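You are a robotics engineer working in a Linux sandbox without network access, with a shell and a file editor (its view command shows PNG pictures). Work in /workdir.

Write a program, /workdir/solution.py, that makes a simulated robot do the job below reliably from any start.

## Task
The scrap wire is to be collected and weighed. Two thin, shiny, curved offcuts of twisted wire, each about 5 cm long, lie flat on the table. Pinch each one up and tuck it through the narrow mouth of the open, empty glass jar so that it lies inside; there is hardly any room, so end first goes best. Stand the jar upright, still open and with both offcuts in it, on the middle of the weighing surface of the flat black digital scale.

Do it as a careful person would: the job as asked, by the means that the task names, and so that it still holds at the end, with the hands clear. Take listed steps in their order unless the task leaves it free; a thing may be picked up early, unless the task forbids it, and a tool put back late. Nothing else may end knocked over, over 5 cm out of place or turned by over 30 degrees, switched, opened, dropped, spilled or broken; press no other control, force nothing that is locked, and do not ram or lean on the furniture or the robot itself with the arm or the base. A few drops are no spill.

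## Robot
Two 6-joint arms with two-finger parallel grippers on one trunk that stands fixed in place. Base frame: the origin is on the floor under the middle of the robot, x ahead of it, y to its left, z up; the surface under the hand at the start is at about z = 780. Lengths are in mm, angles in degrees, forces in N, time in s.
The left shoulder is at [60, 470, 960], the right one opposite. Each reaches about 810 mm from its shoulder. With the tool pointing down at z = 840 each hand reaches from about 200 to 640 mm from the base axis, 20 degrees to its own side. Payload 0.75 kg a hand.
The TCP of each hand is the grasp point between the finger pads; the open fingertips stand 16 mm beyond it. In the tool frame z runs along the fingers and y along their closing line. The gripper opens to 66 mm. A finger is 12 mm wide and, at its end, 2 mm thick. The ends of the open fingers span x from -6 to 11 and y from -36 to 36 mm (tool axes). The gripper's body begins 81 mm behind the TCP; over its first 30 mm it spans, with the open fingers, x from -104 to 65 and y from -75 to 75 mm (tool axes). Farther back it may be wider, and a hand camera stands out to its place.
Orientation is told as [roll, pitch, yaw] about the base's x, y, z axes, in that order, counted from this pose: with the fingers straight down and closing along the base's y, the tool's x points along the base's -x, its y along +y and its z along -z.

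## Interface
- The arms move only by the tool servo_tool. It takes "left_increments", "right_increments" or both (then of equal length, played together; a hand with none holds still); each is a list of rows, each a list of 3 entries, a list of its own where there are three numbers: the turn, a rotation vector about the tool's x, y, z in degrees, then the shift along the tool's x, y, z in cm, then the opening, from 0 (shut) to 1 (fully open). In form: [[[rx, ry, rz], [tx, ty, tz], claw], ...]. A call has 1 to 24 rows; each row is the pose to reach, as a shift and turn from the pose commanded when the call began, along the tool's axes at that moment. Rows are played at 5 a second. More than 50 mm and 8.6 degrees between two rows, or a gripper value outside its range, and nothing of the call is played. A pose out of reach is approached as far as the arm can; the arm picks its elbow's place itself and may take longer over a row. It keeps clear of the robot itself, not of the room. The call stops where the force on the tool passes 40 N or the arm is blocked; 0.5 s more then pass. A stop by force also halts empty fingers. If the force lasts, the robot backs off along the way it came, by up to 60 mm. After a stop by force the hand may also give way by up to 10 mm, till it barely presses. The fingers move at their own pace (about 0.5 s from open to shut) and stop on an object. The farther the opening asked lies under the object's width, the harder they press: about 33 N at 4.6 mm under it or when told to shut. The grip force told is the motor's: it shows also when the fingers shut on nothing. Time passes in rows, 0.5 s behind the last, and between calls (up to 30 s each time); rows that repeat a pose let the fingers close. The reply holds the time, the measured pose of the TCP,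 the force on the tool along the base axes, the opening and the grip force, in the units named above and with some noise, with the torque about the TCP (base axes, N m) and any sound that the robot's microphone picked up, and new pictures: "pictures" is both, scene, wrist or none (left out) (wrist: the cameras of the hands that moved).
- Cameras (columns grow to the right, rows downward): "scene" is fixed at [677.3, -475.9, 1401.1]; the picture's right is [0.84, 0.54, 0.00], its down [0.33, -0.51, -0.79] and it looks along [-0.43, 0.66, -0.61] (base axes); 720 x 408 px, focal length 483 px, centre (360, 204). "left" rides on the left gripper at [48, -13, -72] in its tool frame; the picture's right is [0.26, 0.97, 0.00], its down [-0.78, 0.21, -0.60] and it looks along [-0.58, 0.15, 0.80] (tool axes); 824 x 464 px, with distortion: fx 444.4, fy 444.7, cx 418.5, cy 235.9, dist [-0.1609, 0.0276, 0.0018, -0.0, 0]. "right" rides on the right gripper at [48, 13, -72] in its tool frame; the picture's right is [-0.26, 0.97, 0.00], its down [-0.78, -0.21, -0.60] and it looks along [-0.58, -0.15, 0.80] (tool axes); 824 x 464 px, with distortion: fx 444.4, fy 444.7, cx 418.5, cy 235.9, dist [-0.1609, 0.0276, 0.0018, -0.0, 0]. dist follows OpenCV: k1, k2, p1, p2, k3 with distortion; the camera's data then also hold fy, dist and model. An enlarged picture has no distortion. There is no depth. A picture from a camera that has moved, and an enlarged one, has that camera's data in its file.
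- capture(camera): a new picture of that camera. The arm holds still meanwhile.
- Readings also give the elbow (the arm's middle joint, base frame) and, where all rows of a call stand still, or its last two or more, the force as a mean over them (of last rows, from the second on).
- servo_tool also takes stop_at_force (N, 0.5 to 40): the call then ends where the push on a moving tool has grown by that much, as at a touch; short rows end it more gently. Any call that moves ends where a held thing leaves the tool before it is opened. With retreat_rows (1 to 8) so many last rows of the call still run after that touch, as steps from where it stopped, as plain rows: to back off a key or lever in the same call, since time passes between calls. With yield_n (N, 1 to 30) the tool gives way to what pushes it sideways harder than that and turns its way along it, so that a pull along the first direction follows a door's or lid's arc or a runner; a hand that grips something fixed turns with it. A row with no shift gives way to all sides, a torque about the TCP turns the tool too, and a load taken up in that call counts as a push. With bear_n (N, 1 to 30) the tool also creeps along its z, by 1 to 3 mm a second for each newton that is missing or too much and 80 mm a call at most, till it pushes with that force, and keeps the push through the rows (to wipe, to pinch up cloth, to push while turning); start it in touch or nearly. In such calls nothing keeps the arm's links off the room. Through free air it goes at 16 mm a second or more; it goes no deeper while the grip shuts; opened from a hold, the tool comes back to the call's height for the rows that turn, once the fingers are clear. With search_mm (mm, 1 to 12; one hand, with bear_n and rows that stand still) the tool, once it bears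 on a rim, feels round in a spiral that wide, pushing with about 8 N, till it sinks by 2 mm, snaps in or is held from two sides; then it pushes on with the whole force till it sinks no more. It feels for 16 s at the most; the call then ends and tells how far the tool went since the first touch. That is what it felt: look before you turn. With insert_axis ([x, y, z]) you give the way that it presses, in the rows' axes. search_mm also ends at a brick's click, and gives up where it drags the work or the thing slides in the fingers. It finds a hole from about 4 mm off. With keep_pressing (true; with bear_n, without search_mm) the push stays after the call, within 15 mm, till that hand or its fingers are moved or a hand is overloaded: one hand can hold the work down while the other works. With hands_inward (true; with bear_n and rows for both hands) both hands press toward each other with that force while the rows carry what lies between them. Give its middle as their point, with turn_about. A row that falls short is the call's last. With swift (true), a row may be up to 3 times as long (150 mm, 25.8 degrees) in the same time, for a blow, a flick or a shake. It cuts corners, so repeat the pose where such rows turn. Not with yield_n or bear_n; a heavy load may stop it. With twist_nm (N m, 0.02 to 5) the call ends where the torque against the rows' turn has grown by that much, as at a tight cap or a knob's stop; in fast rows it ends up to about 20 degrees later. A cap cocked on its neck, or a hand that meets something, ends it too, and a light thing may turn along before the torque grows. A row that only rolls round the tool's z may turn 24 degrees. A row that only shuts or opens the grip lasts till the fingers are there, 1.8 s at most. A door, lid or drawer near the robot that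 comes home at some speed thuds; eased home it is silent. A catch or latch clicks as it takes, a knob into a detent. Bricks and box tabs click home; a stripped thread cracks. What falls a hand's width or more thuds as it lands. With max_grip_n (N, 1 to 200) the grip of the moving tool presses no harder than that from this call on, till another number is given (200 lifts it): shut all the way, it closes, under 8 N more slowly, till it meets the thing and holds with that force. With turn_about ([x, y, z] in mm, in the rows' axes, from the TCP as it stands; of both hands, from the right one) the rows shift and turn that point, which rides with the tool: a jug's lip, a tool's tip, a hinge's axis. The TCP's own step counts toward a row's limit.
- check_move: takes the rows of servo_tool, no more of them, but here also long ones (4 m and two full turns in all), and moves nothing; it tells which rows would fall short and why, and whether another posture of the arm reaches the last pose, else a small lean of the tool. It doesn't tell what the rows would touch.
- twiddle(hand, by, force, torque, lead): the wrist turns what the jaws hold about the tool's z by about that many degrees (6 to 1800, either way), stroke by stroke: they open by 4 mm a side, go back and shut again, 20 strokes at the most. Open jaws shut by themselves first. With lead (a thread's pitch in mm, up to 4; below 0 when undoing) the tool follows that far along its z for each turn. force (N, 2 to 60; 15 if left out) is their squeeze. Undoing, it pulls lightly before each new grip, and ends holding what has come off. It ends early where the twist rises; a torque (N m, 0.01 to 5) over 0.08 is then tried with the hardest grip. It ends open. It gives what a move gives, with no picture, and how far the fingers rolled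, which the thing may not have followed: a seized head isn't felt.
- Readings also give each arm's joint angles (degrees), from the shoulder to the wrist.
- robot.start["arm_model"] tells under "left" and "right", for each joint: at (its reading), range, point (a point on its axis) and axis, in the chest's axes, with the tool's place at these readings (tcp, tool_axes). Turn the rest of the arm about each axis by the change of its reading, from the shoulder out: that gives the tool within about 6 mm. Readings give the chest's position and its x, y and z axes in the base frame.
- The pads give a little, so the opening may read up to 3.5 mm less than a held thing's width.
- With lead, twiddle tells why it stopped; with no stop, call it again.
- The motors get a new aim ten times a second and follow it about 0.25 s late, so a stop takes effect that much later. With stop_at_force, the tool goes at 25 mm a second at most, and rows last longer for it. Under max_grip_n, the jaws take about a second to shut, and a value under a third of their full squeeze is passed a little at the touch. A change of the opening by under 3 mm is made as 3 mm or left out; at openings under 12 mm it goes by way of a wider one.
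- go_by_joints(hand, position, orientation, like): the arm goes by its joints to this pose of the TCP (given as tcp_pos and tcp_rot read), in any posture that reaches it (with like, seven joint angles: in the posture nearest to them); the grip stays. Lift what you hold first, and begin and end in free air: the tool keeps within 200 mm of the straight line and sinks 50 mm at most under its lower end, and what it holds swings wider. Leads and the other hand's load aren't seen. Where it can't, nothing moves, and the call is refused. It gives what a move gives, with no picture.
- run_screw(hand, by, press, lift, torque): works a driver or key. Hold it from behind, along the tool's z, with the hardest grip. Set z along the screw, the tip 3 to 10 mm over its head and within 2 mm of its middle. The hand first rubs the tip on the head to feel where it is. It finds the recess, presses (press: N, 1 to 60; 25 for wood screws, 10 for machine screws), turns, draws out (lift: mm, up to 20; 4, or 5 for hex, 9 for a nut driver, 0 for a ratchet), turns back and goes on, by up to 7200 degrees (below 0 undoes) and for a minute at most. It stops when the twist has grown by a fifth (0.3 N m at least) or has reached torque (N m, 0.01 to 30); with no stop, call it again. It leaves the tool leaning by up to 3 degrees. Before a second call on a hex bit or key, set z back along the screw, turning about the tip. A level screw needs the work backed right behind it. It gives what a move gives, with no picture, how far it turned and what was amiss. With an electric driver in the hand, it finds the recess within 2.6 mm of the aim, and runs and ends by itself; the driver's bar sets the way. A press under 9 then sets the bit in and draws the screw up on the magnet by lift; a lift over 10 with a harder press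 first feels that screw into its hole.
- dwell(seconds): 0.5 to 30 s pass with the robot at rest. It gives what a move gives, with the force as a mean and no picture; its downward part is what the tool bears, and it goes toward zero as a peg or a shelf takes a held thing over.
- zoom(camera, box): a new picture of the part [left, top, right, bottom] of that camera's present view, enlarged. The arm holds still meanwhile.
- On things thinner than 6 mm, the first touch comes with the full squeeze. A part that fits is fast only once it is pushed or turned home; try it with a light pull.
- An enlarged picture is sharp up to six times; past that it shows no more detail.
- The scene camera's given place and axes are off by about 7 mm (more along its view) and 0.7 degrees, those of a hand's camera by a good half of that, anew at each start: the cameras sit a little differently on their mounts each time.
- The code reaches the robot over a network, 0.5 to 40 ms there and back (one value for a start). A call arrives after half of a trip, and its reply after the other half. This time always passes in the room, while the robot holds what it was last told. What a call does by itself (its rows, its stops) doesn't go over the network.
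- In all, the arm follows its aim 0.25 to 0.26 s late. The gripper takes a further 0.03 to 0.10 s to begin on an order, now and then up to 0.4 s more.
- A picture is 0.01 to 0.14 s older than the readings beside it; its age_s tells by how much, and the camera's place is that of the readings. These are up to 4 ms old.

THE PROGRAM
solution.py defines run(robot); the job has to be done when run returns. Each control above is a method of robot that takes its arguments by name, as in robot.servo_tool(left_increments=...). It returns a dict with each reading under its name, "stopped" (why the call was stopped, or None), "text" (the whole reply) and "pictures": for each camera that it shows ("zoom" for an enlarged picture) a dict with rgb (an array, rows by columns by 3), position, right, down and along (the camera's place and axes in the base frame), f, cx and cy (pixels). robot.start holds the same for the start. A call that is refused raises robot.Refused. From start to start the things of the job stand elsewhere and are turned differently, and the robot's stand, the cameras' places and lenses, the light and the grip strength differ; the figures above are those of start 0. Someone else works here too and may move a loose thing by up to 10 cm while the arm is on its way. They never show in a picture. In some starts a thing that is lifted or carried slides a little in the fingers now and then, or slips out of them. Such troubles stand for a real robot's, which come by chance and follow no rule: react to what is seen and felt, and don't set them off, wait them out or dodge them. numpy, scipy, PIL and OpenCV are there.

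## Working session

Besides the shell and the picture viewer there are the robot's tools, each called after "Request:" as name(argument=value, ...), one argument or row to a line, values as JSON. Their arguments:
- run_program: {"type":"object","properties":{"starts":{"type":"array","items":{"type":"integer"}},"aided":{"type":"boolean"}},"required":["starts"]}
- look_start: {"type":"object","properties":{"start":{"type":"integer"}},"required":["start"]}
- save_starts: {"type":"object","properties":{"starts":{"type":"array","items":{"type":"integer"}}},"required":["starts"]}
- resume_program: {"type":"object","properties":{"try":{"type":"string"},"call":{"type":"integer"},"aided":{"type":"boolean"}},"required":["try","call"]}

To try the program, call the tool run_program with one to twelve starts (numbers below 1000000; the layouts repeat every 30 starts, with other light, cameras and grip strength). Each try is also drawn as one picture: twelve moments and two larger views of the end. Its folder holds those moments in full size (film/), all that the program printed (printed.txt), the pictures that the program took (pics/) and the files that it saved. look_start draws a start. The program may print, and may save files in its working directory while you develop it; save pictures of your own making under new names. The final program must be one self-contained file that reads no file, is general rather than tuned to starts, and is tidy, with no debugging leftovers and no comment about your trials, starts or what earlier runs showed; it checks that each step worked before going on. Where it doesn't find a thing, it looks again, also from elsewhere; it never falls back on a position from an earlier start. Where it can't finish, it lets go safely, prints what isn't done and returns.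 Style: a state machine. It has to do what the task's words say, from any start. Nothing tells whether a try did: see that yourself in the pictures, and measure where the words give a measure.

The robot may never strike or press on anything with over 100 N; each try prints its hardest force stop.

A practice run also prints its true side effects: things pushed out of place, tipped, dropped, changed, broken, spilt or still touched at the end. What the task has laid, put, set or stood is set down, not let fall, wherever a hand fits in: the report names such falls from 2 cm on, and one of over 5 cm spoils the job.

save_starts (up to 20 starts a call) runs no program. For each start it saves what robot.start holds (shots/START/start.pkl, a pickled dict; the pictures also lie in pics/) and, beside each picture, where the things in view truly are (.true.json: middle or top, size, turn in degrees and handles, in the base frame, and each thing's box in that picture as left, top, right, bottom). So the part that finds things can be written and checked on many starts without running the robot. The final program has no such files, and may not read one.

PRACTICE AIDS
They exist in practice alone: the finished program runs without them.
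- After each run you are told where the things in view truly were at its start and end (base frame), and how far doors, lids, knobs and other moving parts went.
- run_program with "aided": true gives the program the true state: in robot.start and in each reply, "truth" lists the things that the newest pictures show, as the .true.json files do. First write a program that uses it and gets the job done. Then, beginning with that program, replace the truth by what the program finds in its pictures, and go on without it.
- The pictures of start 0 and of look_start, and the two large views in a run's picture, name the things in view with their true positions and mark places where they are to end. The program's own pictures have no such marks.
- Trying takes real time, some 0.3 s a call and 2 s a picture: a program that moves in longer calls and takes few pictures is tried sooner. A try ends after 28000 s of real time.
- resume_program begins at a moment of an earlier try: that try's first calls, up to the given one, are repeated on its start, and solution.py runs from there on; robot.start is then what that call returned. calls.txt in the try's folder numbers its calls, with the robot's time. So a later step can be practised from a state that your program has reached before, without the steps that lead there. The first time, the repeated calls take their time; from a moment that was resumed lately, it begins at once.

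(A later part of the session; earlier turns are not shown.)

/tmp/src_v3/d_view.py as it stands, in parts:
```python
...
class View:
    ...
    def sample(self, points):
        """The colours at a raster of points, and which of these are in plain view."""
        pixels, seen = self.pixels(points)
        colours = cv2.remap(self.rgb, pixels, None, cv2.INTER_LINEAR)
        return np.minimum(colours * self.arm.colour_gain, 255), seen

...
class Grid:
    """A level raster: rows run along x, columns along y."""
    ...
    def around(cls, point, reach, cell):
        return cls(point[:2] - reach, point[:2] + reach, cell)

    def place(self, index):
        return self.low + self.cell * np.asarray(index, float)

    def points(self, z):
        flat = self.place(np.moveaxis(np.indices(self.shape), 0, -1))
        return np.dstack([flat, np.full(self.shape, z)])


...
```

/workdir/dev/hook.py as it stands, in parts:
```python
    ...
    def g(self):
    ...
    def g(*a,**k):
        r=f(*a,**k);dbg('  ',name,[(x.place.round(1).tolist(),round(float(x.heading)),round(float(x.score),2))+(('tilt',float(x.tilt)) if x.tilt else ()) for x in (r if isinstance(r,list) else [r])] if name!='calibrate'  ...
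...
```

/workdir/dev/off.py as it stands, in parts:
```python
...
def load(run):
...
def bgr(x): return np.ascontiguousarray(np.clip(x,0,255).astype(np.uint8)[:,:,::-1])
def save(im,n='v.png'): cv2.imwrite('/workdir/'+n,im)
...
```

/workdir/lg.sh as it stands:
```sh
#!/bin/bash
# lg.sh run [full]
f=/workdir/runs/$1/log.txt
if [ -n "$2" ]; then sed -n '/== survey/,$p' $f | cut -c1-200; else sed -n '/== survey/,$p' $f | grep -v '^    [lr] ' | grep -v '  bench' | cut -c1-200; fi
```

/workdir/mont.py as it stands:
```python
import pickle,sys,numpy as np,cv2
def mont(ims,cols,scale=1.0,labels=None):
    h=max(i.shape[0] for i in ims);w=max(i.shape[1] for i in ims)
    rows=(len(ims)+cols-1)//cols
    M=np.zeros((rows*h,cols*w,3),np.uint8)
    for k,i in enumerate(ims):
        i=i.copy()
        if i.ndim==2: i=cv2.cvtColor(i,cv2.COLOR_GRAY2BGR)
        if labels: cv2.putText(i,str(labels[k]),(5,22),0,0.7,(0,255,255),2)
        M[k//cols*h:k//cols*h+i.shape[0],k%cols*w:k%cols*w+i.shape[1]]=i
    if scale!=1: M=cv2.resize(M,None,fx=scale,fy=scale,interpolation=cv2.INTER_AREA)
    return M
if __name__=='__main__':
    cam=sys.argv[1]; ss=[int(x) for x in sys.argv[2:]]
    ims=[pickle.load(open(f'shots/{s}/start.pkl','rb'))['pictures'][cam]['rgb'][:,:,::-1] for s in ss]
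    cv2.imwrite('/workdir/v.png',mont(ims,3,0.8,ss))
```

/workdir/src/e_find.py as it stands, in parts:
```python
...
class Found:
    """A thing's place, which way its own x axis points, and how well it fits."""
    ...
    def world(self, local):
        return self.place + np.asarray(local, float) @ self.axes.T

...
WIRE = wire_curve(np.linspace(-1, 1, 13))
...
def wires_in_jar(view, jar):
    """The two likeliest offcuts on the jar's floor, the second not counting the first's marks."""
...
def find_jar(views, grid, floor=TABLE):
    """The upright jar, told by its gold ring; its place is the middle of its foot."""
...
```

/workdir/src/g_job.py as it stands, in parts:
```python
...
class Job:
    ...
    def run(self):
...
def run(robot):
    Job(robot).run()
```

Request:
run_program(
  starts=[29,63,42,66,37,70,115,51],
)

```text
start 29: the program ran to its end; ended at 332 s after 184 calls; force stops 0; side effects: none; picture: runs/016_start29/film.png
truly, at the start (base frame, mm): twisted copper offcut middle [415.0, -150.0, 781.0], turned 36.0 degrees; empty bead jar middle [522.0, -59.0, 826.0], turned -88.0 degrees; twisted brass offcut middle [487.0, 46.0, 781.0], turned 141.0 degrees; bead scale pan top [438.0, 250.0, 798.0], turned -90.0 degrees; lid of the empty bead jar middle [320.0, -100.0, 787.0], turned -90.0 degrees; bead scale tare button middle [334.0, 195.0, 799.0], slid to -0.0 (shut 0.0, open 2.0); bead scale middle [420.0, 250.0, 789.0], turned -90.0 degrees; coiler crank middle [605.0, 312.0, 899.0], turned to 0.0 degrees (shut 0.0, open 360.0); tree pendant in its resin mould middle [605.0, -45.0, 786.0], turned -90.0 degrees
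truly, at the end (base frame, mm): twisted copper offcut middle [452.0, 252.0, 803.0], turned 113.0 degrees; empty bead jar middle [441.0, 249.0, 844.0], turned -60.0 degrees; twisted brass offcut middle [455.0, 260.0, 803.0], turned -54.0 degrees; bead scale pan top [438.0, 250.0, 798.0], turned -90.0 degrees; coiler crank middle [605.0, 312.0, 899.0], turned to 0.0 degrees (shut 0.0, open 360.0); trailing bead plant middle [603.0, -397.0, 837.0], turned -90.0 degrees; flat copper tree middle [608.0, -511.0, 821.0], turned -90.0 degrees; bead scale middle [420.0, 250.0, 789.0], turned -90.0 degrees; little copper tree middle [611.0, -604.0, 820.0], turned -90.0 degrees; bead scale tare button middle [334.0, 195.0, 799.0], slid to -0.0 (shut 0.0, open 2.0); coiler reel middle [678.0, 400.0, 820.0], turned to 0.0 degrees (shut 0.0, open 360.0); mixed chip tree middle [710.0, -417.0, 843.0], turned -90.0 degrees; small bead plant middle [592.0, -686.0, 815.0], turned -90.0 degrees; lime bead wisteria middle [712.0, -544.0, 850.0], turned -90.0 degrees; dusting brush middle [605.0, 680.0, 788.0], turned -90.0 degrees; turquoise sapling set in fresh resin middle [688.0, 568.0, 830.0], turned -90.0 degrees
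truly, parts that move: bead scale tare button slides from 0 (shut) to 2 (open) mm: -0 at the start, -0 to -0 on the way, -0 at the end; coiler crank turns from 0 (shut) to 360 (open) degrees: 0 at the start, 0 to 0 on the way, 0 at the end; coiler reel turns from 0 (shut) to 360 (open) degrees: 0 at the start, 0 to 0 on the way, 0 at the end; turntable switch slides from 0 (shut) to 16 (open) mm: 0 at the start, 0 to 0 on the way, 0 at the end
SAB edge [ 26. -91.   3.]
Trouble in CHECK_SCALE: stopped in row 7 (left hand): the held thing left the tool; the co
cali surv coun choo appr pinc lift aim tuck coun choo appr pinc lift aim tuck aim tuck coun choo gras reco surv choo gras carr coun choo chec gras carr coun choo insp with

start 63: the program ran to its end; ended at 326 s after 182 calls; force stops 0; side effects: none; picture: runs/016_start63/film.png
truly, at the start (base frame, mm): twisted copper offcut middle [545.0, 67.0, 781.0], turned -111.0 degrees; empty bead jar middle [399.0, 50.0, 826.0], turned -137.0 degrees; twisted brass offcut middle [483.0, 15.0, 781.0], turned -73.0 degrees; bead scale pan top [488.0, 250.0, 798.0], turned -90.0 degrees; bead scale tare button middle [384.0, 195.0, 799.0], slid to -0.0 (shut 0.0, open 2.0); lid of the empty bead jar middle [370.0, -100.0, 787.0], turned -90.0 degrees; bead scale middle [470.0, 250.0, 789.0], turned -90.0 degrees; coiler crank middle [655.0, 312.0, 899.0], turned to 0.0 degrees (shut 0.0, open 360.0)
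truly, at the end (base frame, mm): twisted copper offcut middle [504.0, 247.0, 803.0], turned -88.0 degrees; empty bead jar middle [487.0, 246.0, 844.0], turned -131.0 degrees; twisted brass offcut middle [492.0, 238.0, 803.0], turned -135.0 degrees; bead scale pan top [488.0, 250.0, 798.0], turned -90.0 degrees; coiler crank middle [655.0, 312.0, 899.0], turned to 0.0 degrees (shut 0.0, open 360.0); bead scale middle [470.0, 250.0, 789.0], turned -90.0 degrees; trailing bead plant middle [653.0, -397.0, 837.0], turned -90.0 degrees; flat copper tree middle [658.0, -511.0, 821.0], turned -90.0 degrees; bead scale tare button middle [384.0, 195.0, 799.0], slid to -0.0 (shut 0.0, open 2.0); little copper tree middle [661.0, -603.0, 820.0], turned -90.0 degrees; small bead plant middle [642.0, -685.0, 815.0], turned -90.0 degrees; coiler reel middle [728.0, 400.0, 820.0], turned to 0.0 degrees (shut 0.0, open 360.0)
truly, parts that move: bead scale tare button slides from 0 (shut) to 2 (open) mm: -0 at the start, -0 to -0 on the way, -0 at the end; coiler crank turns from 0 (shut) to 360 (open) degrees: 0 at the start, 0 to 0 on the way, 0 at the end; coiler reel turns from 0 (shut) to 360 (open) degrees: 0 at the start, 0 to 0 on the way, 0 at the end; turntable switch slides from 0 (shut) to 16 (open) mm: 0 at the start, 0 to 0 on the way, 0 at the end
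SAB edge [  -1. -107.    3.]
cali surv coun choo appr pinc lift aim tuck coun choo appr pinc lift aim tuck coun choo gras surv choo gras carr coun choo chec gras carr coun choo insp with

start 42: the program ran to its end; ended at 428 s after 239 calls; force stops 0; side effects: none; picture: runs/016_start42/film.png
truly, at the start (base frame, mm): twisted copper offcut middle [466.0, -164.0, 781.0], turned -137.0 degrees; empty bead jar middle [413.0, 91.0, 826.0], turned -169.0 degrees; twisted brass offcut middle [500.0, -59.0, 781.0], turned -100.0 degrees; bead scale pan top [438.0, 250.0, 798.0], turned -90.0 degrees; lid of the empty bead jar middle [320.0, -100.0, 787.0], turned -90.0 degrees; bead scale tare button middle [334.0, 195.0, 799.0], slid to -0.0 (shut 0.0, open 2.0); bead scale middle [420.0, 250.0, 789.0], turned -90.0 degrees; coiler crank middle [605.0, 312.0, 899.0], turned to 0.0 degrees (shut 0.0, open 360.0); tree pendant in its resin mould middle [605.0, -45.0, 786.0], turned -90.0 degrees; lacy copper tree middle [651.0, -289.0, 846.0], turned -90.0 degrees; trailing bead plant middle [603.0, -397.0, 837.0], turned -90.0 degrees
truly, at the end (base frame, mm): twisted copper offcut middle [459.0, 245.0, 803.0], turned -105.0 degrees; empty bead jar middle [441.0, 249.0, 844.0], turned -9.0 degrees; twisted brass offcut middle [450.0, 260.0, 803.0], turned 133.0 degrees; bead scale pan top [438.0, 250.0, 798.0], turned -90.0 degrees; coiler crank middle [605.0, 312.0, 899.0], turned to 0.0 degrees (shut 0.0, open 360.0); trailing bead plant middle [603.0, -397.0, 837.0], turned -90.0 degrees; flat copper tree middle [608.0, -511.0, 821.0], turned -90.0 degrees; bead scale middle [420.0, 250.0, 789.0], turned -90.0 degrees;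 little copper tree middle [611.0, -603.0, 820.0], turned -90.0 degrees; bead scale tare button middle [334.0, 195.0, 799.0], slid to -0.0 (shut 0.0, open 2.0); coiler reel middle [678.0, 400.0, 820.0], turned to 0.0 degrees (shut 0.0, open 360.0); mixed chip tree middle [710.0, -417.0, 843.0], turned -90.0 degrees; lime bead wisteria middle [712.0, -544.0, 850.0], turned -90.0 degrees; lacy copper tree middle [651.0, -289.0, 846.0], turned -90.0 degrees; bronze bead tree middle [698.0, -637.0, 820.0], turned -90.0 degrees
truly, parts that move: bead scale tare button slides from 0 (shut) to 2 (open) mm: -0 at the start, -0 to -0 on the way, -0 at the end; coiler crank turns from 0 (shut) to 360 (open) degrees: 0 at the start, 0 to 0 on the way, 0 at the end; coiler reel turns from 0 (shut) to 360 (open) degrees: 0 at the start, 0 to 0 on the way, 0 at the end; turntable switch slides from 0 (shut) to 16 (open) mm: 0 at the start, 0 to 0 on the way, 0 at the end
SAB edge [  42. -107.    3.]
cali surv coun choo appr pinc lift aim tuck coun choo appr pinc lift aim lay_ surv coun choo appr pinc lift aim tuck coun choo gras surv choo gras carr coun choo chec gras carr coun choo insp with

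start 66: the program ran to its end; ended at 408 s after 230 calls; force stops 0; side effects: none; picture: runs/016_start66/film.png
truly, at the start (base frame, mm): twisted copper offcut middle [435.0, -139.0, 781.0], turned 169.0 degrees; empty bead jar middle [371.0, 101.0, 826.0], turned 100.0 degrees; twisted brass offcut middle [290.0, 57.0, 781.0], turned -1.0 degrees; bead scale pan top [438.0, 300.0, 798.0], turned -90.0 degrees; lid of the empty bead jar middle [320.0, -50.0, 787.0], turned -90.0 degrees; bead scale tare button middle [334.0, 245.0, 799.0], slid to -0.0 (shut 0.0, open 2.0); bead scale middle [420.0, 300.0, 789.0], turned -90.0 degrees; coiler crank middle [605.0, 362.0, 899.0], turned to 0.0 degrees (shut 0.0, open 360.0); tree pendant in its resin mould middle [605.0, 5.0, 786.0], turned -90.0 degrees
truly, at the end (base frame, mm): twisted copper offcut middle [450.0, 289.0, 803.0], turned -121.0 degrees; empty bead jar middle [438.0, 296.0, 844.0], turned 156.0 degrees; twisted brass offcut middle [453.0, 287.0, 803.0], turned -122.0 degrees; bead scale pan top [438.0, 300.0, 798.0], turned -90.0 degrees; coiler crank middle [605.0, 362.0, 899.0], turned to 0.0 degrees (shut 0.0, open 360.0); bead scale middle [420.0, 300.0, 789.0], turned -90.0 degrees; flat copper tree middle [608.0, -461.0, 821.0], turned -90.0 degrees; trailing bead plant middle [603.0, -347.0, 837.0], turned -90.0 degrees; bead scale tare button middle [334.0, 245.0, 799.0], slid to -0.0 (shut 0.0, open 2.0); little copper tree middle [611.0, -554.0, 820.0], turned -90.0 degrees; small bead plant middle [592.0, -636.0, 815.0], turned -90.0 degrees; coiler reel middle [678.0, 450.0, 820.0], turned to 0.0 degrees (shut 0.0, open 360.0); lime bead wisteria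 middle [712.0, -494.0, 850.0], turned -90.0 degrees; mixed chip tree middle [710.0, -367.0, 843.0], turned -90.0 degrees; bronze bead tree middle [698.0, -587.0, 820.0], turned -90.0 degrees; black chip tree middle [676.0, -687.0, 838.0], turned -90.0 degrees
truly, parts that move: bead scale tare button slides from 0 (shut) to 2 (open) mm: -0 at the start, -0 to -0 on the way, -0 at the end; coiler crank turns from 0 (shut) to 360 (open) degrees: 0 at the start, 0 to 0 on the way, 0 at the end; coiler reel turns from 0 (shut) to 360 (open) degrees: 0 at the start, 0 to 0 on the way, 0 at the end; turntable switch slides from 0 (shut) to 16 (open) mm: 0 at the start, 0 to 0 on the way, 0 at the end
SAB edge [ -35. -107.    3.]
cali surv coun choo appr coun surv coun choo appr pinc lift aim tuck coun choo appr pinc lift aim tuck coun choo gras surv choo gras carr coun choo chec gras carr coun choo insp with

start 37: the program ran to its end; ended at 495 s after 279 calls; force stops 0; side effects: none; picture: runs/016_start37/film.png
truly, at the start (base frame, mm): twisted copper offcut middle [330.0, -12.0, 781.0], turned 58.0 degrees; empty bead jar middle [406.0, 14.0, 826.0], turned 165.0 degrees; twisted brass offcut middle [496.0, -43.0, 781.0], turned -93.0 degrees; bead scale pan top [438.0, 250.0, 798.0], turned -90.0 degrees; bead scale tare button middle [334.0, 195.0, 799.0], slid to -0.0 (shut 0.0, open 2.0); lid of the empty bead jar middle [320.0, -100.0, 787.0], turned -90.0 degrees; bead scale middle [420.0, 250.0, 789.0], turned -90.0 degrees; coiler crank middle [605.0, 312.0, 899.0], turned to 0.0 degrees (shut 0.0, open 360.0); tree pendant in its resin mould middle [605.0, -45.0, 786.0], turned -90.0 degrees
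truly, at the end (base frame, mm): twisted copper offcut middle [421.0, 248.0, 803.0], turned -80.0 degrees; empty bead jar middle [438.0, 249.0, 844.0], turned -28.0 degrees; twisted brass offcut middle [440.0, 250.0, 803.0], turned 5.0 degrees; bead scale pan top [438.0, 250.0, 798.0], turned -90.0 degrees; coiler crank middle [605.0, 312.0, 899.0], turned to 0.0 degrees (shut 0.0, open 360.0); trailing bead plant middle [603.0, -397.0, 837.0], turned -90.0 degrees; flat copper tree middle [608.0, -511.0, 821.0], turned -90.0 degrees; bead scale middle [420.0, 250.0, 789.0], turned -90.0 degrees; little copper tree middle [611.0, -604.0, 820.0], turned -90.0 degrees; bead scale tare button middle [334.0, 195.0, 799.0], slid to -0.0 (shut 0.0, open 2.0); coiler reel middle [678.0, 400.0, 820.0], turned to 0.0 degrees (shut 0.0, open 360.0); mixed chip tree middle [710.0, -417.0, 843.0], turned -90.0 degrees; small bead plant middle [592.0, -686.0, 815.0], turned -90.0 degrees; lime bead wisteria middle [712.0, -544.0, 850.0], turned -90.0 degrees; lacy copper tree middle [651.0, -289.0, 846.0], turned -90.0 degrees; bronze bead tree middle [698.0, -637.0, 820.0], turned -90.0 degrees
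truly, parts that move: bead scale tare button slides from 0 (shut) to 2 (open) mm: -0 at the start, -0 to -0 on the way, -0 at the end; coiler crank turns from 0 (shut) to 360 (open) degrees: 0 at the start, 0 to 0 on the way, 0 at the end; coiler reel turns from 0 (shut) to 360 (open) degrees: 0 at the start, 0 to 0 on the way, 0 at the end; turntable switch slides from 0 (shut) to 16 (open) mm: 0 at the start, 0 to 0 on the way, 0 at the end
SAB edge [ -37. -105.    3.]
Trouble in CARRY: stopped in row 9 (left hand): the held thing left the tool; the commande
cali surv coun choo appr pinc lift aim tuck coun choo appr pinc lift aim lay_ surv coun choo appr pinc lift aim tuck coun choo gras surv choo gras carr coun choo chec gras carr reco surv coun choo chec gras carr coun choo insp with

start 70: the program ran to its end; ended at 656 s after 362 calls; force stops 0; side effects: none; picture: runs/016_start70/film.png
truly, at the start (base frame, mm): twisted copper offcut middle [401.0, -121.0, 781.0], turned 1.0 degrees; empty bead jar middle [404.0, 90.0, 826.0], turned -19.0 degrees; twisted brass offcut middle [319.0, 93.0, 781.0], turned -52.0 degrees; bead scale pan top [438.0, 300.0, 798.0], turned -90.0 degrees; lid of the empty bead jar middle [320.0, -50.0, 787.0], turned -90.0 degrees; bead scale tare button middle [334.0, 245.0, 799.0], slid to -0.0 (shut 0.0, open 2.0); bead scale middle [420.0, 300.0, 789.0], turned -90.0 degrees; coiler crank middle [605.0, 362.0, 899.0], turned to 0.0 degrees (shut 0.0, open 360.0); tree pendant in its resin mould middle [605.0, 5.0, 786.0], turned -90.0 degrees
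truly, at the end (base frame, mm): twisted copper offcut middle [453.0, 297.0, 803.0], turned 63.0 degrees; empty bead jar middle [440.0, 301.0, 844.0], turned -114.0 degrees; twisted brass offcut middle [445.0, 289.0, 805.0], turned -169.0 degrees; bead scale pan top [438.0, 300.0, 798.0], turned -90.0 degrees; coiler crank middle [605.0, 362.0, 899.0], turned to 0.0 degrees (shut 0.0, open 360.0); bead scale middle [420.0, 300.0, 789.0], turned -90.0 degrees; flat copper tree middle [608.0, -461.0, 821.0], turned -90.0 degrees; trailing bead plant middle [603.0, -347.0, 837.0], turned -90.0 degrees; bead scale tare button middle [334.0, 245.0, 799.0], slid to -0.0 (shut 0.0, open 2.0); little copper tree middle [611.0, -554.0, 820.0], turned -90.0 degrees; small bead plant middle [592.0, -636.0, 815.0], turned -90.0 degrees; coiler reel middle [678.0, 450.0, 820.0], turned to 0.0 degrees (shut 0.0, open 360.0); lime bead wisteria middle [712.0, -494.0, 850.0], turned -90.0 degrees; mixed chip tree middle [710.0, -367.0, 843.0], turned -90.0 degrees; bronze bead tree middle [698.0, -587.0, 820.0], turned -90.0 degrees; black chip tree middle [676.0, -687.0, 838.0], turned -90.0 degrees
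truly, parts that move: bead scale tare button slides from 0 (shut) to 2 (open) mm: -0 at the start, -0 to -0 on the way, -0 at the end; coiler crank turns from 0 (shut) to 360 (open) degrees: 0 at the start, 0 to 0 on the way, 0 at the end; coiler reel turns from 0 (shut) to 360 (open) degrees: 0 at the start, 0 to 0 on the way, 0 at the end
SAB edge [ -54. -101.    3.]
Trouble in CARRY: stopped in row 6 (left hand): the held thing left the tool; the commande
cali surv coun choo appr pinc lift aim tuck coun choo appr pinc lift aim tuck coun choo gras surv choo gras carr reco surv choo gras carr surv choo gras carr coun choo surv coun choo chec gras carr coun choo surv coun choo insp with

start 115: the program ran to its end; ended at 496 s after 271 calls; force stops 0; side effects: none; picture: runs/016_start115/film.png
truly, at the start (base frame, mm): twisted copper offcut middle [508.0, -110.0, 781.0], turned -88.0 degrees; empty bead jar middle [443.0, 17.0, 826.0], turned 131.0 degrees; twisted brass offcut middle [440.0, -178.0, 781.0], turned -111.0 degrees; bead scale pan top [438.0, 200.0, 798.0], turned -90.0 degrees; lid of the empty bead jar middle [320.0, -150.0, 787.0], turned -90.0 degrees; bead scale tare button middle [334.0, 145.0, 799.0], slid to -0.0 (shut 0.0, open 2.0); bead scale middle [420.0, 200.0, 789.0], turned -90.0 degrees; tree pendant in its resin mould middle [605.0, -95.0, 786.0], turned -90.0 degrees; coiler crank middle [605.0, 262.0, 899.0], turned to 0.0 degrees (shut 0.0, open 360.0); lacy copper tree middle [651.0, -339.0, 846.0], turned -90.0 degrees; pliers middle [671.0, -18.0, 788.0], turned 0.0 degrees
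truly, at the end (base frame, mm): twisted copper offcut middle [434.0, 189.0, 803.0], turned 157.0 degrees; empty bead jar middle [438.0, 195.0, 844.0], turned 125.0 degrees; twisted brass offcut middle [391.0, 57.0, 781.0], turned -34.0 degrees; bead scale pan top [438.0, 200.0, 798.0], turned -90.0 degrees; trailing bead plant middle [603.0, -447.0, 837.0], turned -90.0 degrees; coiler crank middle [605.0, 262.0, 899.0], turned to 0.0 degrees (shut 0.0, open 360.0); flat copper tree middle [608.0, -561.0, 821.0], turned -90.0 degrees; bead scale middle [420.0, 200.0, 789.0], turned -90.0 degrees; dusting brush middle [605.0, 630.0, 788.0], turned -90.0 degrees; mixed chip tree middle [710.0, -467.0, 843.0], turned -90.0 degrees; lacy copper tree middle [651.0, -339.0, 846.0], turned -90.0 degrees; little copper tree middle [611.0, -653.0, 820.0], turned -90.0 degrees; coiler reel middle [678.0, 350.0, 820.0], turned to 0.0 degrees (shut 0.0, open 360.0); turquoise sapling set in fresh resin middle [688.0, 519.0, 830.0], turned -90.0 degrees; lime bead wisteria middle [712.0, -594.0, 850.0], turned -90.0 degrees; olive pebble tree middle [738.0, -366.0, 850.0], turned -90.0 degrees
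truly, parts that move: bead scale tare button slides from 0 (shut) to 2 (open) mm: -0 at the start, -0 to -0 on the way, -0 at the end; coiler crank turns from 0 (shut) to 360 (open) degrees: 0 at the start, 0 to 0 on the way, 0 at the end; coiler reel turns from 0 (shut) to 360 (open) degrees: 0 at the start, 0 to 0 on the way, 0 at the end; turntable switch slides from 0 (shut) to 16 (open) mm: 0 at the start, 0 to 0 on the way, 0 at the end; turntable plate turns from 0 (shut) to 360 (open) degrees: 0 at the start, 0 to 0 on the way, 0 at the end
SAB edge [ -15. -106.    3.]
cali surv coun choo appr pinc lift aim tuck coun choo appr pinc lift aim tuck coun choo gras surv coun choo surv coun choo surv coun choo chec gras carr coun choo insp with

start 51: the program ran to its end; ended at 461 s after 250 calls; force stops 0; side effects: none; picture: runs/016_start51/film.png
truly, at the start (base frame, mm): twisted copper offcut middle [385.0, -66.0, 781.0], turned -46.0 degrees; empty bead jar middle [441.0, 102.0, 826.0], turned 84.0 degrees; twisted brass offcut middle [512.0, -1.0, 781.0], turned -58.0 degrees; bead scale pan top [438.0, 250.0, 798.0], turned -90.0 degrees; lid of the empty bead jar middle [320.0, -100.0, 787.0], turned -90.0 degrees; bead scale tare button middle [334.0, 195.0, 799.0], slid to -0.0 (shut 0.0, open 2.0); bead scale middle [420.0, 250.0, 789.0], turned -90.0 degrees; coiler crank middle [605.0, 312.0, 899.0], turned to 0.0 degrees (shut 0.0, open 360.0); tree pendant in its resin mould middle [605.0, -45.0, 786.0], turned -90.0 degrees
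truly, at the end (base frame, mm): twisted copper offcut middle [447.0, 243.0, 803.0], turned 63.0 degrees; empty bead jar middle [441.0, 249.0, 844.0], turned 148.0 degrees; twisted brass offcut middle [443.0, 247.0, 803.0], turned 67.0 degrees; bead scale pan top [438.0, 250.0, 798.0], turned -90.0 degrees; coiler crank middle [605.0, 312.0, 899.0], turned to 0.0 degrees (shut 0.0, open 360.0); trailing bead plant middle [603.0, -397.0, 837.0], turned -90.0 degrees; flat copper tree middle [608.0, -511.0, 821.0], turned -90.0 degrees; bead scale middle [420.0, 250.0, 789.0], turned -90.0 degrees; little copper tree middle [611.0, -604.0, 820.0], turned -90.0 degrees; bead scale tare button middle [334.0, 195.0, 799.0], slid to -0.0 (shut 0.0, open 2.0); coiler reel middle [678.0, 400.0, 820.0], turned to 0.0 degrees (shut 0.0, open 360.0); mixed chip tree middle [710.0, -417.0, 843.0], turned -90.0 degrees; small bead plant middle [592.0, -686.0, 815.0], turned -90.0 degrees; lime bead wisteria middle [712.0, -544.0, 850.0], turned -90.0 degrees; dusting brush middle [605.0, 680.0, 788.0], turned -90.0 degrees; turquoise sapling set in fresh resin middle [688.0, 568.0, 830.0], turned -90.0 degrees
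truly, parts that move: bead scale tare button slides from 0 (shut) to 2 (open) mm: -0 at the start, -0 to -0 on the way, -0 at the end; coiler crank turns from 0 (shut) to 360 (open) degrees: 0 at the start, 0 to 0 on the way, 0 at the end; coiler reel turns from 0 (shut) to 360 (open) degrees: 0 at the start, 0 to 0 on the way, 0 at the end; turntable switch slides from 0 (shut) to 16 (open) mm: 0 at the start, 0 to 0 on the way, 0 at the end
SAB edge [  46. -109.    3.]
cali surv coun choo appr pinc lift aim tuck coun choo appr pinc lift aim lay_ surv coun choo appr pinc lift aim tuck coun choo gras surv choo gras carr coun choo chec gras carr coun choo insp with
```

```bash
cd /workdir && ./lg.sh 016_start115 | grep -v '  look' | cut -c1-170; grep -c . runs/016_start115/printed.txt; cat runs/016_start115/printed.txt | cut -c1-100
```

```text
== survey inside 0
   find_scale [([413.0, 198.0, 798.0], 0, 0.77)]
   find_jar [([435.6, 16.4, 780.0], 0, 0.46)]
   find_jar [([626.1, 461.5, 798.0], 0, 0.08)]
   find_wires [([432.0, -179.4, 781.5], 68, 0.53), ([501.6, -110.7, 781.5], 274, 0.48), ([446.1, -169.3, 781.5], 360, 0.18), ([434.8, -195.9, 781.5], 136, 0.16), ([428.4,
   find_wires [([431.5, -179.4, 781.5], 68, 0.72)]
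   find_wires [([502.2, -110.7, 781.5], 274, 0.71)]
== count inside 0
   find_jar [([435.6, 16.8, 780.0], 0, 0.59)]
   wires_in_jar [([436.0, 2.8, 786.0], 180, 0.15), ([435.6, 30.0, 786.0], 0, 0.11)]
== choose inside 0
  pinch right -0.4 0.8
== approach inside 0
   find_jar [([346.9, -149.8, 780.0], 0, 0.12)]
   find_wires [([431.3, -179.4, 781.5], 68, 0.74)]
== pinch inside 0
== lift inside 0
== aim inside 0
   find_jar [([436.2, 16.2, 780.0], 0, 0.5)]
== tuck inside 0
   find_jar [([438.8, 15.6, 780.0], 0, 0.53)]
== count inside 0
   find_jar [([435.4, 17.0, 780.0], 0, 0.5)]
   wires_in_jar [([446.6, 18.2, 786.0], 96, 0.48), ([428.6, 21.0, 786.0], 260, 0.41)]
== choose inside 1
  pinch right 0.6 1.5
== approach inside 1
   find_jar [([435.8, 16.3, 780.0], 0, 0.48)]
   find_wires [([502.0, -111.2, 781.5], 274, 0.7)]
== pinch inside 1
== lift inside 1
== aim inside 1
   find_jar [([436.2, 16.7, 780.0], 0, 0.53)]
== tuck inside 1
   find_jar [([436.4, 14.7, 780.0], 0, 0.47)]
== count inside 1
   find_jar [([435.4, 15.7, 780.0], 0, 0.52)]
   wires_in_jar [([435.0, 23.3, 786.0], 352, 0.66), ([435.4, 16.5, 786.0], 316, 0.52)]
== choose inside 2
  move left [431. 198. 798.] 0.0 0.0 0.3
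SAB edge [ -15. -106.    3.]
== grasp_jar inside 2
   find_jar [([435.4, 15.7, 780.0], 0, 0.56)]
== survey inside 2
   find_scale [([413.0, 197.0, 798.0], 0, 0.71)]
   find_jar [([399.3, 81.3, 780.0], 0, 0.48)]
   find_jar [([622.8, 462.0, 798.0], 0, 0.08)]
   find_wires [([383.2, 54.9, 781.5], 144, 0.39), ([396.6, 77.3, 781.5], 324, 0.24), ([360.1, 73.5, 781.5], 316, 0.14), ([377.1, 71.9, 781.5], 72, 0.12), ([363.4, 57.2, 7
== count inside 2
   find_jar [([398.9, 81.7, 780.0], 0, 0.62)]
   wires_in_jar [([395.3, 77.7, 786.0], 324, 0.84), ([399.7, 80.5, 786.0], 320, 0.17)]
   find_jar [([398.9, 81.7, 780.0], 0, 0.6)]
   wires_in_jar [([394.9, 78.1, 786.0], 324, 0.78), ([400.9, 79.7, 786.0], 316, 0.17)]
   find_jar [([399.3, 81.1, 780.0], 0, 0.65)]
   wires_in_jar [([384.9, 81.1, 786.0], 0, 0.42), ([391.7, 81.5, 786.0], 272, 0.23)]
   find_jar [([398.3, 81.1, 780.0], 0, 0.6)]
   wires_in_jar [([393.9, 77.5, 786.0], 324, 0.53), ([400.7, 73.9, 786.0], 28, 0.34)]
   find_jar [([399.3, 81.5, 780.0], 0, 0.59)]
   wires_in_jar [([395.3, 76.3, 786.0], 324, 0.33), ([405.3, 90.3, 786.0], 152, 0.21)]
== choose inside 1
== survey inside 1
   find_scale [([413.0, 199.0, 798.0], 0, 0.66)]
   find_jar [([399.3, 81.3, 780.0], 0, 0.47)]
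   find_jar [([625.8, 459.3, 798.0], 0, 0.09)]
   find_wires [([383.2, 54.4, 781.5], 144, 0.39), ([396.0, 77.6, 781.5], 326, 0.2), ([376.5, 70.1, 781.5], 80, 0.16), ([350.6, 288.5, 781.5], 212, 0.1), ([362.4, 55.2, 78
   find_wires [([383.0, 54.7, 781.5], 144, 0.39)]
   find_wires [([383.0, 54.7, 781.5], 144, 0.39)]
   find_wires [([383.2, 54.7, 781.5], 144, 0.39)]
== count inside 1
   find_jar [([398.9, 81.7, 780.0], 0, 0.61)]
   wires_in_jar [([395.3, 78.1, 786.0], 324, 0.85), ([393.3, 93.3, 786.0], 28, 0.18)]
   find_jar [([398.9, 81.7, 780.0], 0, 0.6)]
   wires_in_jar [([395.3, 78.1, 786.0], 324, 0.82), ([400.1, 80.9, 786.0], 320, 0.17)]
   find_jar [([399.1, 81.1, 780.0], 0, 0.63)]
   wires_in_jar [([385.1, 81.1, 786.0], 0, 0.44), ([386.3, 81.1, 786.0], 88, 0.17)]
   find_jar [([398.1, 80.7, 780.0], 0, 0.61)]
   wires_in_jar [([394.1, 77.1, 786.0], 324, 0.54), ([399.7, 72.3, 786.0], 32, 0.38)]
   find_jar [([399.1, 81.7, 780.0], 0, 0.59)]
   wires_in_jar [([395.1, 76.1, 786.0], 324, 0.29), ([405.1, 90.5, 786.0], 152, 0.2)]
== choose inside 1
== survey inside 1
   find_scale [([413.0, 197.0, 798.0], 0, 0.71)]
   find_jar [([399.3, 81.3, 780.0], 0, 0.49)]
   find_jar [([392.5, 82.4, 798.0], 0, 0.09)]
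   find_wires [([383.2, 54.9, 781.5], 144, 0.38), ([397.1, 77.3, 781.5], 324, 0.18), ([376.8, 70.1, 781.5], 80, 0.14), ([366.2, 52.1, 781.5], 254, 0.05), ([399.7, 54.2, 7
   find_wires [([397.7, 77.6, 781.5], 322, 0.57)]
   find_wires [([383.3, 54.7, 781.5], 144, 0.38)]
   find_wires [([397.7, 77.6, 781.5], 322, 0.54)]
== count inside 1
   find_jar [([398.9, 81.3, 780.0], 0, 0.57)]
   wires_in_jar [([394.9, 77.7, 786.0], 324, 0.83), ([393.7, 93.7, 786.0], 24, 0.28)]
   find_jar [([398.5, 81.3, 780.0], 0, 0.58)]
   wires_in_jar [([394.5, 77.3, 786.0], 324, 0.84), ([391.7, 92.9, 786.0], 32, 0.26)]
   find_jar [([398.9, 80.9, 780.0], 0, 0.65)]
   wires_in_jar [([385.3, 80.9, 786.0], 0, 0.43), ([391.7, 79.7, 786.0], 268, 0.19)]
   find_jar [([398.3, 80.9, 780.0], 0, 0.61)]
   wires_in_jar [([393.9, 77.7, 786.0], 324, 0.55), ([400.3, 72.9, 786.0], 28, 0.37)]
   find_jar [([399.3, 81.9, 780.0], 0, 0.58)]
   wires_in_jar [([394.5, 76.7, 786.0], 324, 0.32), ([404.5, 89.9, 786.0], 152, 0.2)]
== choose inside 1
  move left [431. 197. 798.] 0.0 0.0 0.2
== check_scale inside 1
   find_scale [([411.0, 198.0, 798.0], 0, 0.44)]
== grasp_jar inside 1
   find_jar [([398.9, 80.9, 780.0], 0, 0.59)]
== carry inside 1
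== count inside 1
   find_jar [([429.0, 194.4, 798.0], 0, 0.43)]
   wires_in_jar [([426.6, 189.6, 804.0], 336, 0.72), ([428.2, 208.0, 804.0], 8, 0.55)]
== choose inside 2
== inspect inside 2
   find_scale [([412.0, 199.0, 798.0], 0, 0.45)]
== withdraw inside 2
cali surv coun choo appr pinc lift aim tuck coun choo appr pinc lift aim tuck coun choo gras surv coun choo surv coun choo surv coun choo chec gras carr coun choo insp wi
2
SAB edge [ -15. -106.    3.]
cali surv coun choo appr pinc lift aim tuck coun choo appr pinc lift aim tuck coun choo gras surv co
```

```bash
cd /workdir && for s in 29 63 42 66 37 51; do echo "-- $s"; ./lg.sh 016_start$s | awk '/SAB/{p=1} p' | grep -E 'fallen|move|Trouble|wires_in' | cut -c1-150; done; echo -- 70;  ./lg.sh 016_start70 | awk '/SAB/{p=1} p' | grep -v '  look' | cut -c1-150
```

```text
-- 29
Trouble in CHECK_SCALE: stopped in row 7 (left hand): the held thing left the tool; the commanded pose is now the measured one
   find_fallen_jar [([559.5, -9.8, 810.4], 85, 1.18, 'tilt', 88.79905463946739)]
  move left [480.   0. 780.] 0.0 0.0 2.6
   wires_in_jar [([498.6, -0.4, 786.0], 260, 0.75), ([492.2, 4.0, 786.0], 284, 0.75)]
  move left [435. 249. 798.] 0.0 0.0 0.5
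   wires_in_jar [([456.4, 251.6, 804.0], 272, 0.72), ([448.0, 258.0, 804.0], 300, 0.81)]
-- 63
   find_fallen_jar [([527.3, 121.4, 810.3], -87, 1.34, 'tilt', 90.51267107090472)]
  move right [420.   0. 780.] 0.0 0.0 2.4
   wires_in_jar [([433.2, -6.2, 786.0], 252, 0.84), ([416.4, -11.0, 786.0], 200, 0.88)]
  move left [491. 245. 798.] 0.0 0.0 0.3
   wires_in_jar [([509.0, 243.6, 804.0], 276, 0.72), ([497.4, 232.8, 804.0], 224, 0.79)]
-- 42
   find_fallen_jar [([433.9, 125.7, 812.3], -88, 1.31, 'tilt', 91.49976102014676)]
  move right [380.  20. 780.] 0.0 0.0 2.4
   wires_in_jar [([397.2, 8.2, 786.0], 232, 0.76), ([395.2, 25.0, 786.0], 284, 0.83)]
  move left [437. 252. 798.] 0.0 0.0 0.3
   wires_in_jar [([459.8, 249.4, 804.0], 256, 0.74), ([449.8, 265.0, 804.0], 312, 0.9)]
-- 66
   find_fallen_jar [([385.9, 187.9, 787.2], -91, 1.32, 'tilt', 16.841752392532428)]
  move left [420. 160. 780.] 0.0 0.0 0.3
   wires_in_jar [([431.6, 147.4, 786.0], 220, 0.71), ([432.8, 142.6, 786.0], 216, 0.5)]
  move left [440. 297. 798.] 0.0 0.0 0.2
   wires_in_jar [([455.0, 286.8, 804.0], 236, 0.71), ([451.4, 290.8, 804.0], 244, 0.67)]
-- 37
   find_fallen_jar [([423.7, 122.5, 811.3], -89, 1.35, 'tilt', 91.19994526131804)]
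  move right [340.  20. 780.] 0.0 0.0 2.3
   wires_in_jar [([323.8, 28.0, 786.0], 64, 0.78), ([343.8, 31.6, 786.0], 352, 0.72)]
  move left [439. 247. 798.] 0.0 0.0 0.2
Trouble in CARRY: stopped in row 9 (left hand): the held thing left the tool; the commanded pose is now the measured one
   wires_in_jar [([349.8, 84.2, 786.0], 76, 0.86), ([369.8, 78.6, 786.0], 164, 0.86)]
  move left [439. 248. 798.] 0.0 0.0 0.2
   wires_in_jar [([422.0, 245.8, 804.0], 100, 0.73), ([442.4, 247.4, 804.0], 184, 0.77)]
-- 51
   find_fallen_jar [([470.9, 124.2, 811.7], -96, 1.41, 'tilt', 91.0481577295678)]
  move left [480. -40. 780.] 0.0 0.0 3.8
   wires_in_jar [([509.6, -48.6, 786.0], 244, 0.69), ([503.2, -48.2, 786.0], 232, 0.72)]
  move left [440. 250. 798.] 0.0 0.0 1.4
   wires_in_jar [([451.4, 249.2, 804.0], 268, 0.65), ([443.8, 244.4, 804.0], 244, 0.76)]
-- 70
SAB edge [ -54. -101.    3.]
== grasp_jar inside 2
   find_jar [([422.1, 4.7, 780.0], 0, 0.76)]
== survey inside 2
   find_scale [([421.0, 299.0, 798.0], 0, 0.74)]
   find_jar [([590.1, -282.1, 780.0], 0, 0.09)]
   find_jar [([589.4, -276.5, 798.0], 0, 0.08)]
   find_fallen_jar [([458.2, 177.5, 810.9], -91, 1.26, 'tilt', 90.70311636581681)]
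   find_wires [([593.3, 164.3, 781.5], 104, 0.13), ([620.5, 158.1, 781.5], 24, 0.09), ([592.5, 203.2, 781.5], 218, 0.07), ([593.9, -343.5, 781.5], 174
== choose inside 2
  move left [480.  60. 780.] 0.0 0.0 3.3
== grasp_jar inside 2
== carry inside 2
  BLOCKED stopped in row 6 (left hand): the held thing left the tool; the commanded pose is now the measured one | 
Trouble in CARRY: stopped in row 6 (left hand): the held thing left the tool; the commanded pose is now the measured one
== recover inside 2
== survey inside 2
   find_scale [([421.0, 299.0, 798.0], 0, 0.72)]
   find_jar [([636.7, -356.1, 780.0], 0, 0.07)]
   find_jar [([582.7, -329.0, 798.0], 0, 0.07)]
   find_fallen_jar [([459.2, 167.1, 810.8], -53, 1.28, 'tilt', 90.48470834913755)]
   find_wires [([593.6, 164.3, 781.5], 104, 0.15), ([593.0, 203.4, 781.5], 218, 0.05), ([335.6, 315.8, 781.5], 104, -0.04), ([598.1, -318.1, 781.5], 3
== choose inside 2
  move left [506.5 160.  811. ] 180 90 3.0
== grasp_jar inside 2
== carry inside 2
== survey inside 2
   find_scale [([421.0, 299.0, 798.0], 0, 0.78)]
   find_jar [([595.1, -287.5, 780.0], 0, 0.07)]
   find_jar [([609.7, -321.3, 798.0], 0, 0.07)]
   find_fallen_jar [([508.2, 159.1, 811.4], 179, 1.26, 'tilt', 90.70396499189565)]
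   find_wires [([593.1, 164.8, 781.5], 104, 0.14), ([621.3, 158.4, 781.5], 24, 0.13), ([628.3, 206.3, 781.5], 284, 0.04), ([598.9, -342.5, 781.5], 264
== choose inside 2
  move left [480. 160. 780.] 0.0 0.0 1.0
== grasp_jar inside 2
== carry inside 2
== count inside 2
   find_jar [([481.6, 159.4, 780.0], 0, 0.6)]
   wires_in_jar [([482.8, 141.8, 786.0], 188, 0.72), ([490.0, 170.6, 786.0], 324, 0.4)]
   find_jar [([482.0, 159.4, 780.0], 0, 0.59)]
   wires_in_jar [([483.2, 142.2, 786.0], 188, 0.69), ([490.8, 169.8, 786.0], 320, 0.31)]
   find_jar [([481.4, 159.0, 780.0], 0, 0.51)]
   wires_in_jar [([479.8, 141.4, 786.0], 172, 0.33), ([477.4, 147.0, 786.0], 156, 0.09)]
   find_jar [([481.8, 159.0, 780.0], 0, 0.85)]
   wires_in_jar [([489.4, 143.4, 786.0], 212, 0.6), ([482.6, 175.0, 786.0], 0, 0.39)]
   find_jar [([482.4, 160.0, 780.0], 0, 0.78)]
   wires_in_jar [([494.0, 148.8, 786.0], 232, 0.43), ([465.6, 154.8, 786.0], 96, 0.17)]
== choose inside 1
== survey inside 1
   find_scale [([421.0, 299.0, 798.0], 0, 0.74)]
   find_jar [([482.5, 159.3, 780.0], 0, 0.64)]
   find_jar [([484.0, 160.8, 798.0], 0, 0.14)]
   find_wires [([593.1, 165.5, 781.5], 100, 0.12), ([576.6, -378.1, 781.5], 288, -0.02), ([583.3, -370.6, 781.5], -8, -0.03), ([335.5, 310.9, 781.5], 
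   find_wires [([592.9, 165.5, 781.5], 100, 0.12)]
== count inside 1
   find_jar [([482.9, 159.7, 780.0], 0, 0.76)]
   wires_in_jar [([482.9, 141.7, 786.0], 184, 0.77), ([493.3, 151.7, 786.0], 228, 0.51)]
== choose inside 2
  move left [439. 299. 798.] 0.0 0.0 0.2
== check_scale inside 2
   find_scale [([421.0, 300.0, 798.0], -180, 0.53)]
== grasp_jar inside 2
   find_jar [([482.5, 159.3, 780.0], 0, 0.75)]
== carry inside 2
== count inside 2
   find_jar [([441.4, 301.4, 798.0], 0, 0.87)]
   wires_in_jar [([444.6, 289.0, 804.0], 192, 0.8), ([455.0, 304.6, 804.0], 256, 0.43)]
   find_jar [([441.4, 301.8, 798.0], 0, 0.77)]
   wires_in_jar [([444.2, 289.4, 804.0], 192, 0.79), ([457.0, 295.4, 804.0], 248, 0.37)]
   find_jar [([441.0, 301.4, 798.0], 0, 0.74)]
   wires_in_jar [([445.0, 289.0, 804.0], 188, 0.52), ([453.4, 309.4, 804.0], 280, 0.25)]
   find_jar [([441.6, 300.8, 798.0], 0, 0.67)]
   wires_in_jar [([447.2, 289.2, 804.0], 200, 0.6), ([443.6, 317.2, 804.0], 0, 0.38)]
   find_jar [([442.2, 302.4, 798.0], 0, 0.7)]
   wires_in_jar [([454.6, 296.4, 804.0], 240, 0.51), ([432.6, 292.4, 804.0], 160, 0.32)]
== choose inside 1
== survey inside 1
   find_scale [([421.0, 300.0, 798.0], 0, 0.71)]
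   find_jar [([453.6, 338.9, 780.0], 0, 0.2)]
   find_jar [([441.3, 301.0, 798.0], 0, 0.5)]
   find_wires [([593.6, 164.5, 781.5], 104, 0.12), ([620.8, 158.1, 781.5], 24, 0.11), ([599.5, -344.5, 781.5], 112, 0.02), ([581.0, -378.6, 781.5], 31
   find_wires [([593.4, 164.3, 781.5], 104, 0.12)]
== count inside 1
   find_jar [([441.7, 302.0, 798.0], 0, 0.79)]
   wires_in_jar [([444.5, 289.2, 804.0], 192, 0.76), ([452.1, 299.6, 804.0], 232, 0.46)]
== choose inside 2
== inspect inside 2
   find_scale [([421.0, 301.0, 798.0], -179, 0.54)]
== withdraw inside 2
cali surv coun choo appr pinc lift aim tuck coun choo appr pinc lift aim tuck coun choo gras surv choo gras carr reco surv choo gras carr surv choo gr
```

```bash
cd /workdir && grep -n -E 'look .* count|wires_in' runs/016_start115/log.txt | tail -4 | cut -c1-120; cat > dev/t22.py <<'E'
exec(open('/workdir/dev/off.py').read())
ims=[];L=[]
for run,sel in(('016_start115',[1,2,3,-1]),('016_start70',[-1,-6,-7,-12])):
    A,V,D=load(run);C=[v for v in V if v.tag=='count']
    for k in sel:
        v=C[k];j=Found(**v.e['B']['jar']);j=find_jar([v],Grid.around(j.place,60,1),j.place[2]);g=Grid.around(j.place,45,0.24)
        im=bgr(v.sample(g.points(j.place[2]+6))[0]);W=wires_in_jar(v,j);o=im.copy()
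        for w,c in zip(W,((0,255,0),(255,0,0))):
            for p in w.world(WIRE):cv2.circle(o,tuple(int(x) for x in((p[:2]-g.low)/g.cell)[::-1]),2,c,-1)
        ims.append(o);L.append(f'{run[9:]} {k} {W[0].score:.2f} {W[1].score:.2f}')
save(mont(ims,4,1,L))
E
python dev/t22.py
```

```text
324:  look 88 right count
326:   wires_in_jar [([394.5, 76.7, 786.0], 324, 0.32), ([404.5, 89.9, 786.0], 152, 0.2)]
353:  look 91 left count
355:   wires_in_jar [([426.6, 189.6, 804.0], 336, 0.72), ([428.2, 208.0, 804.0], 8, 0.55)]
```

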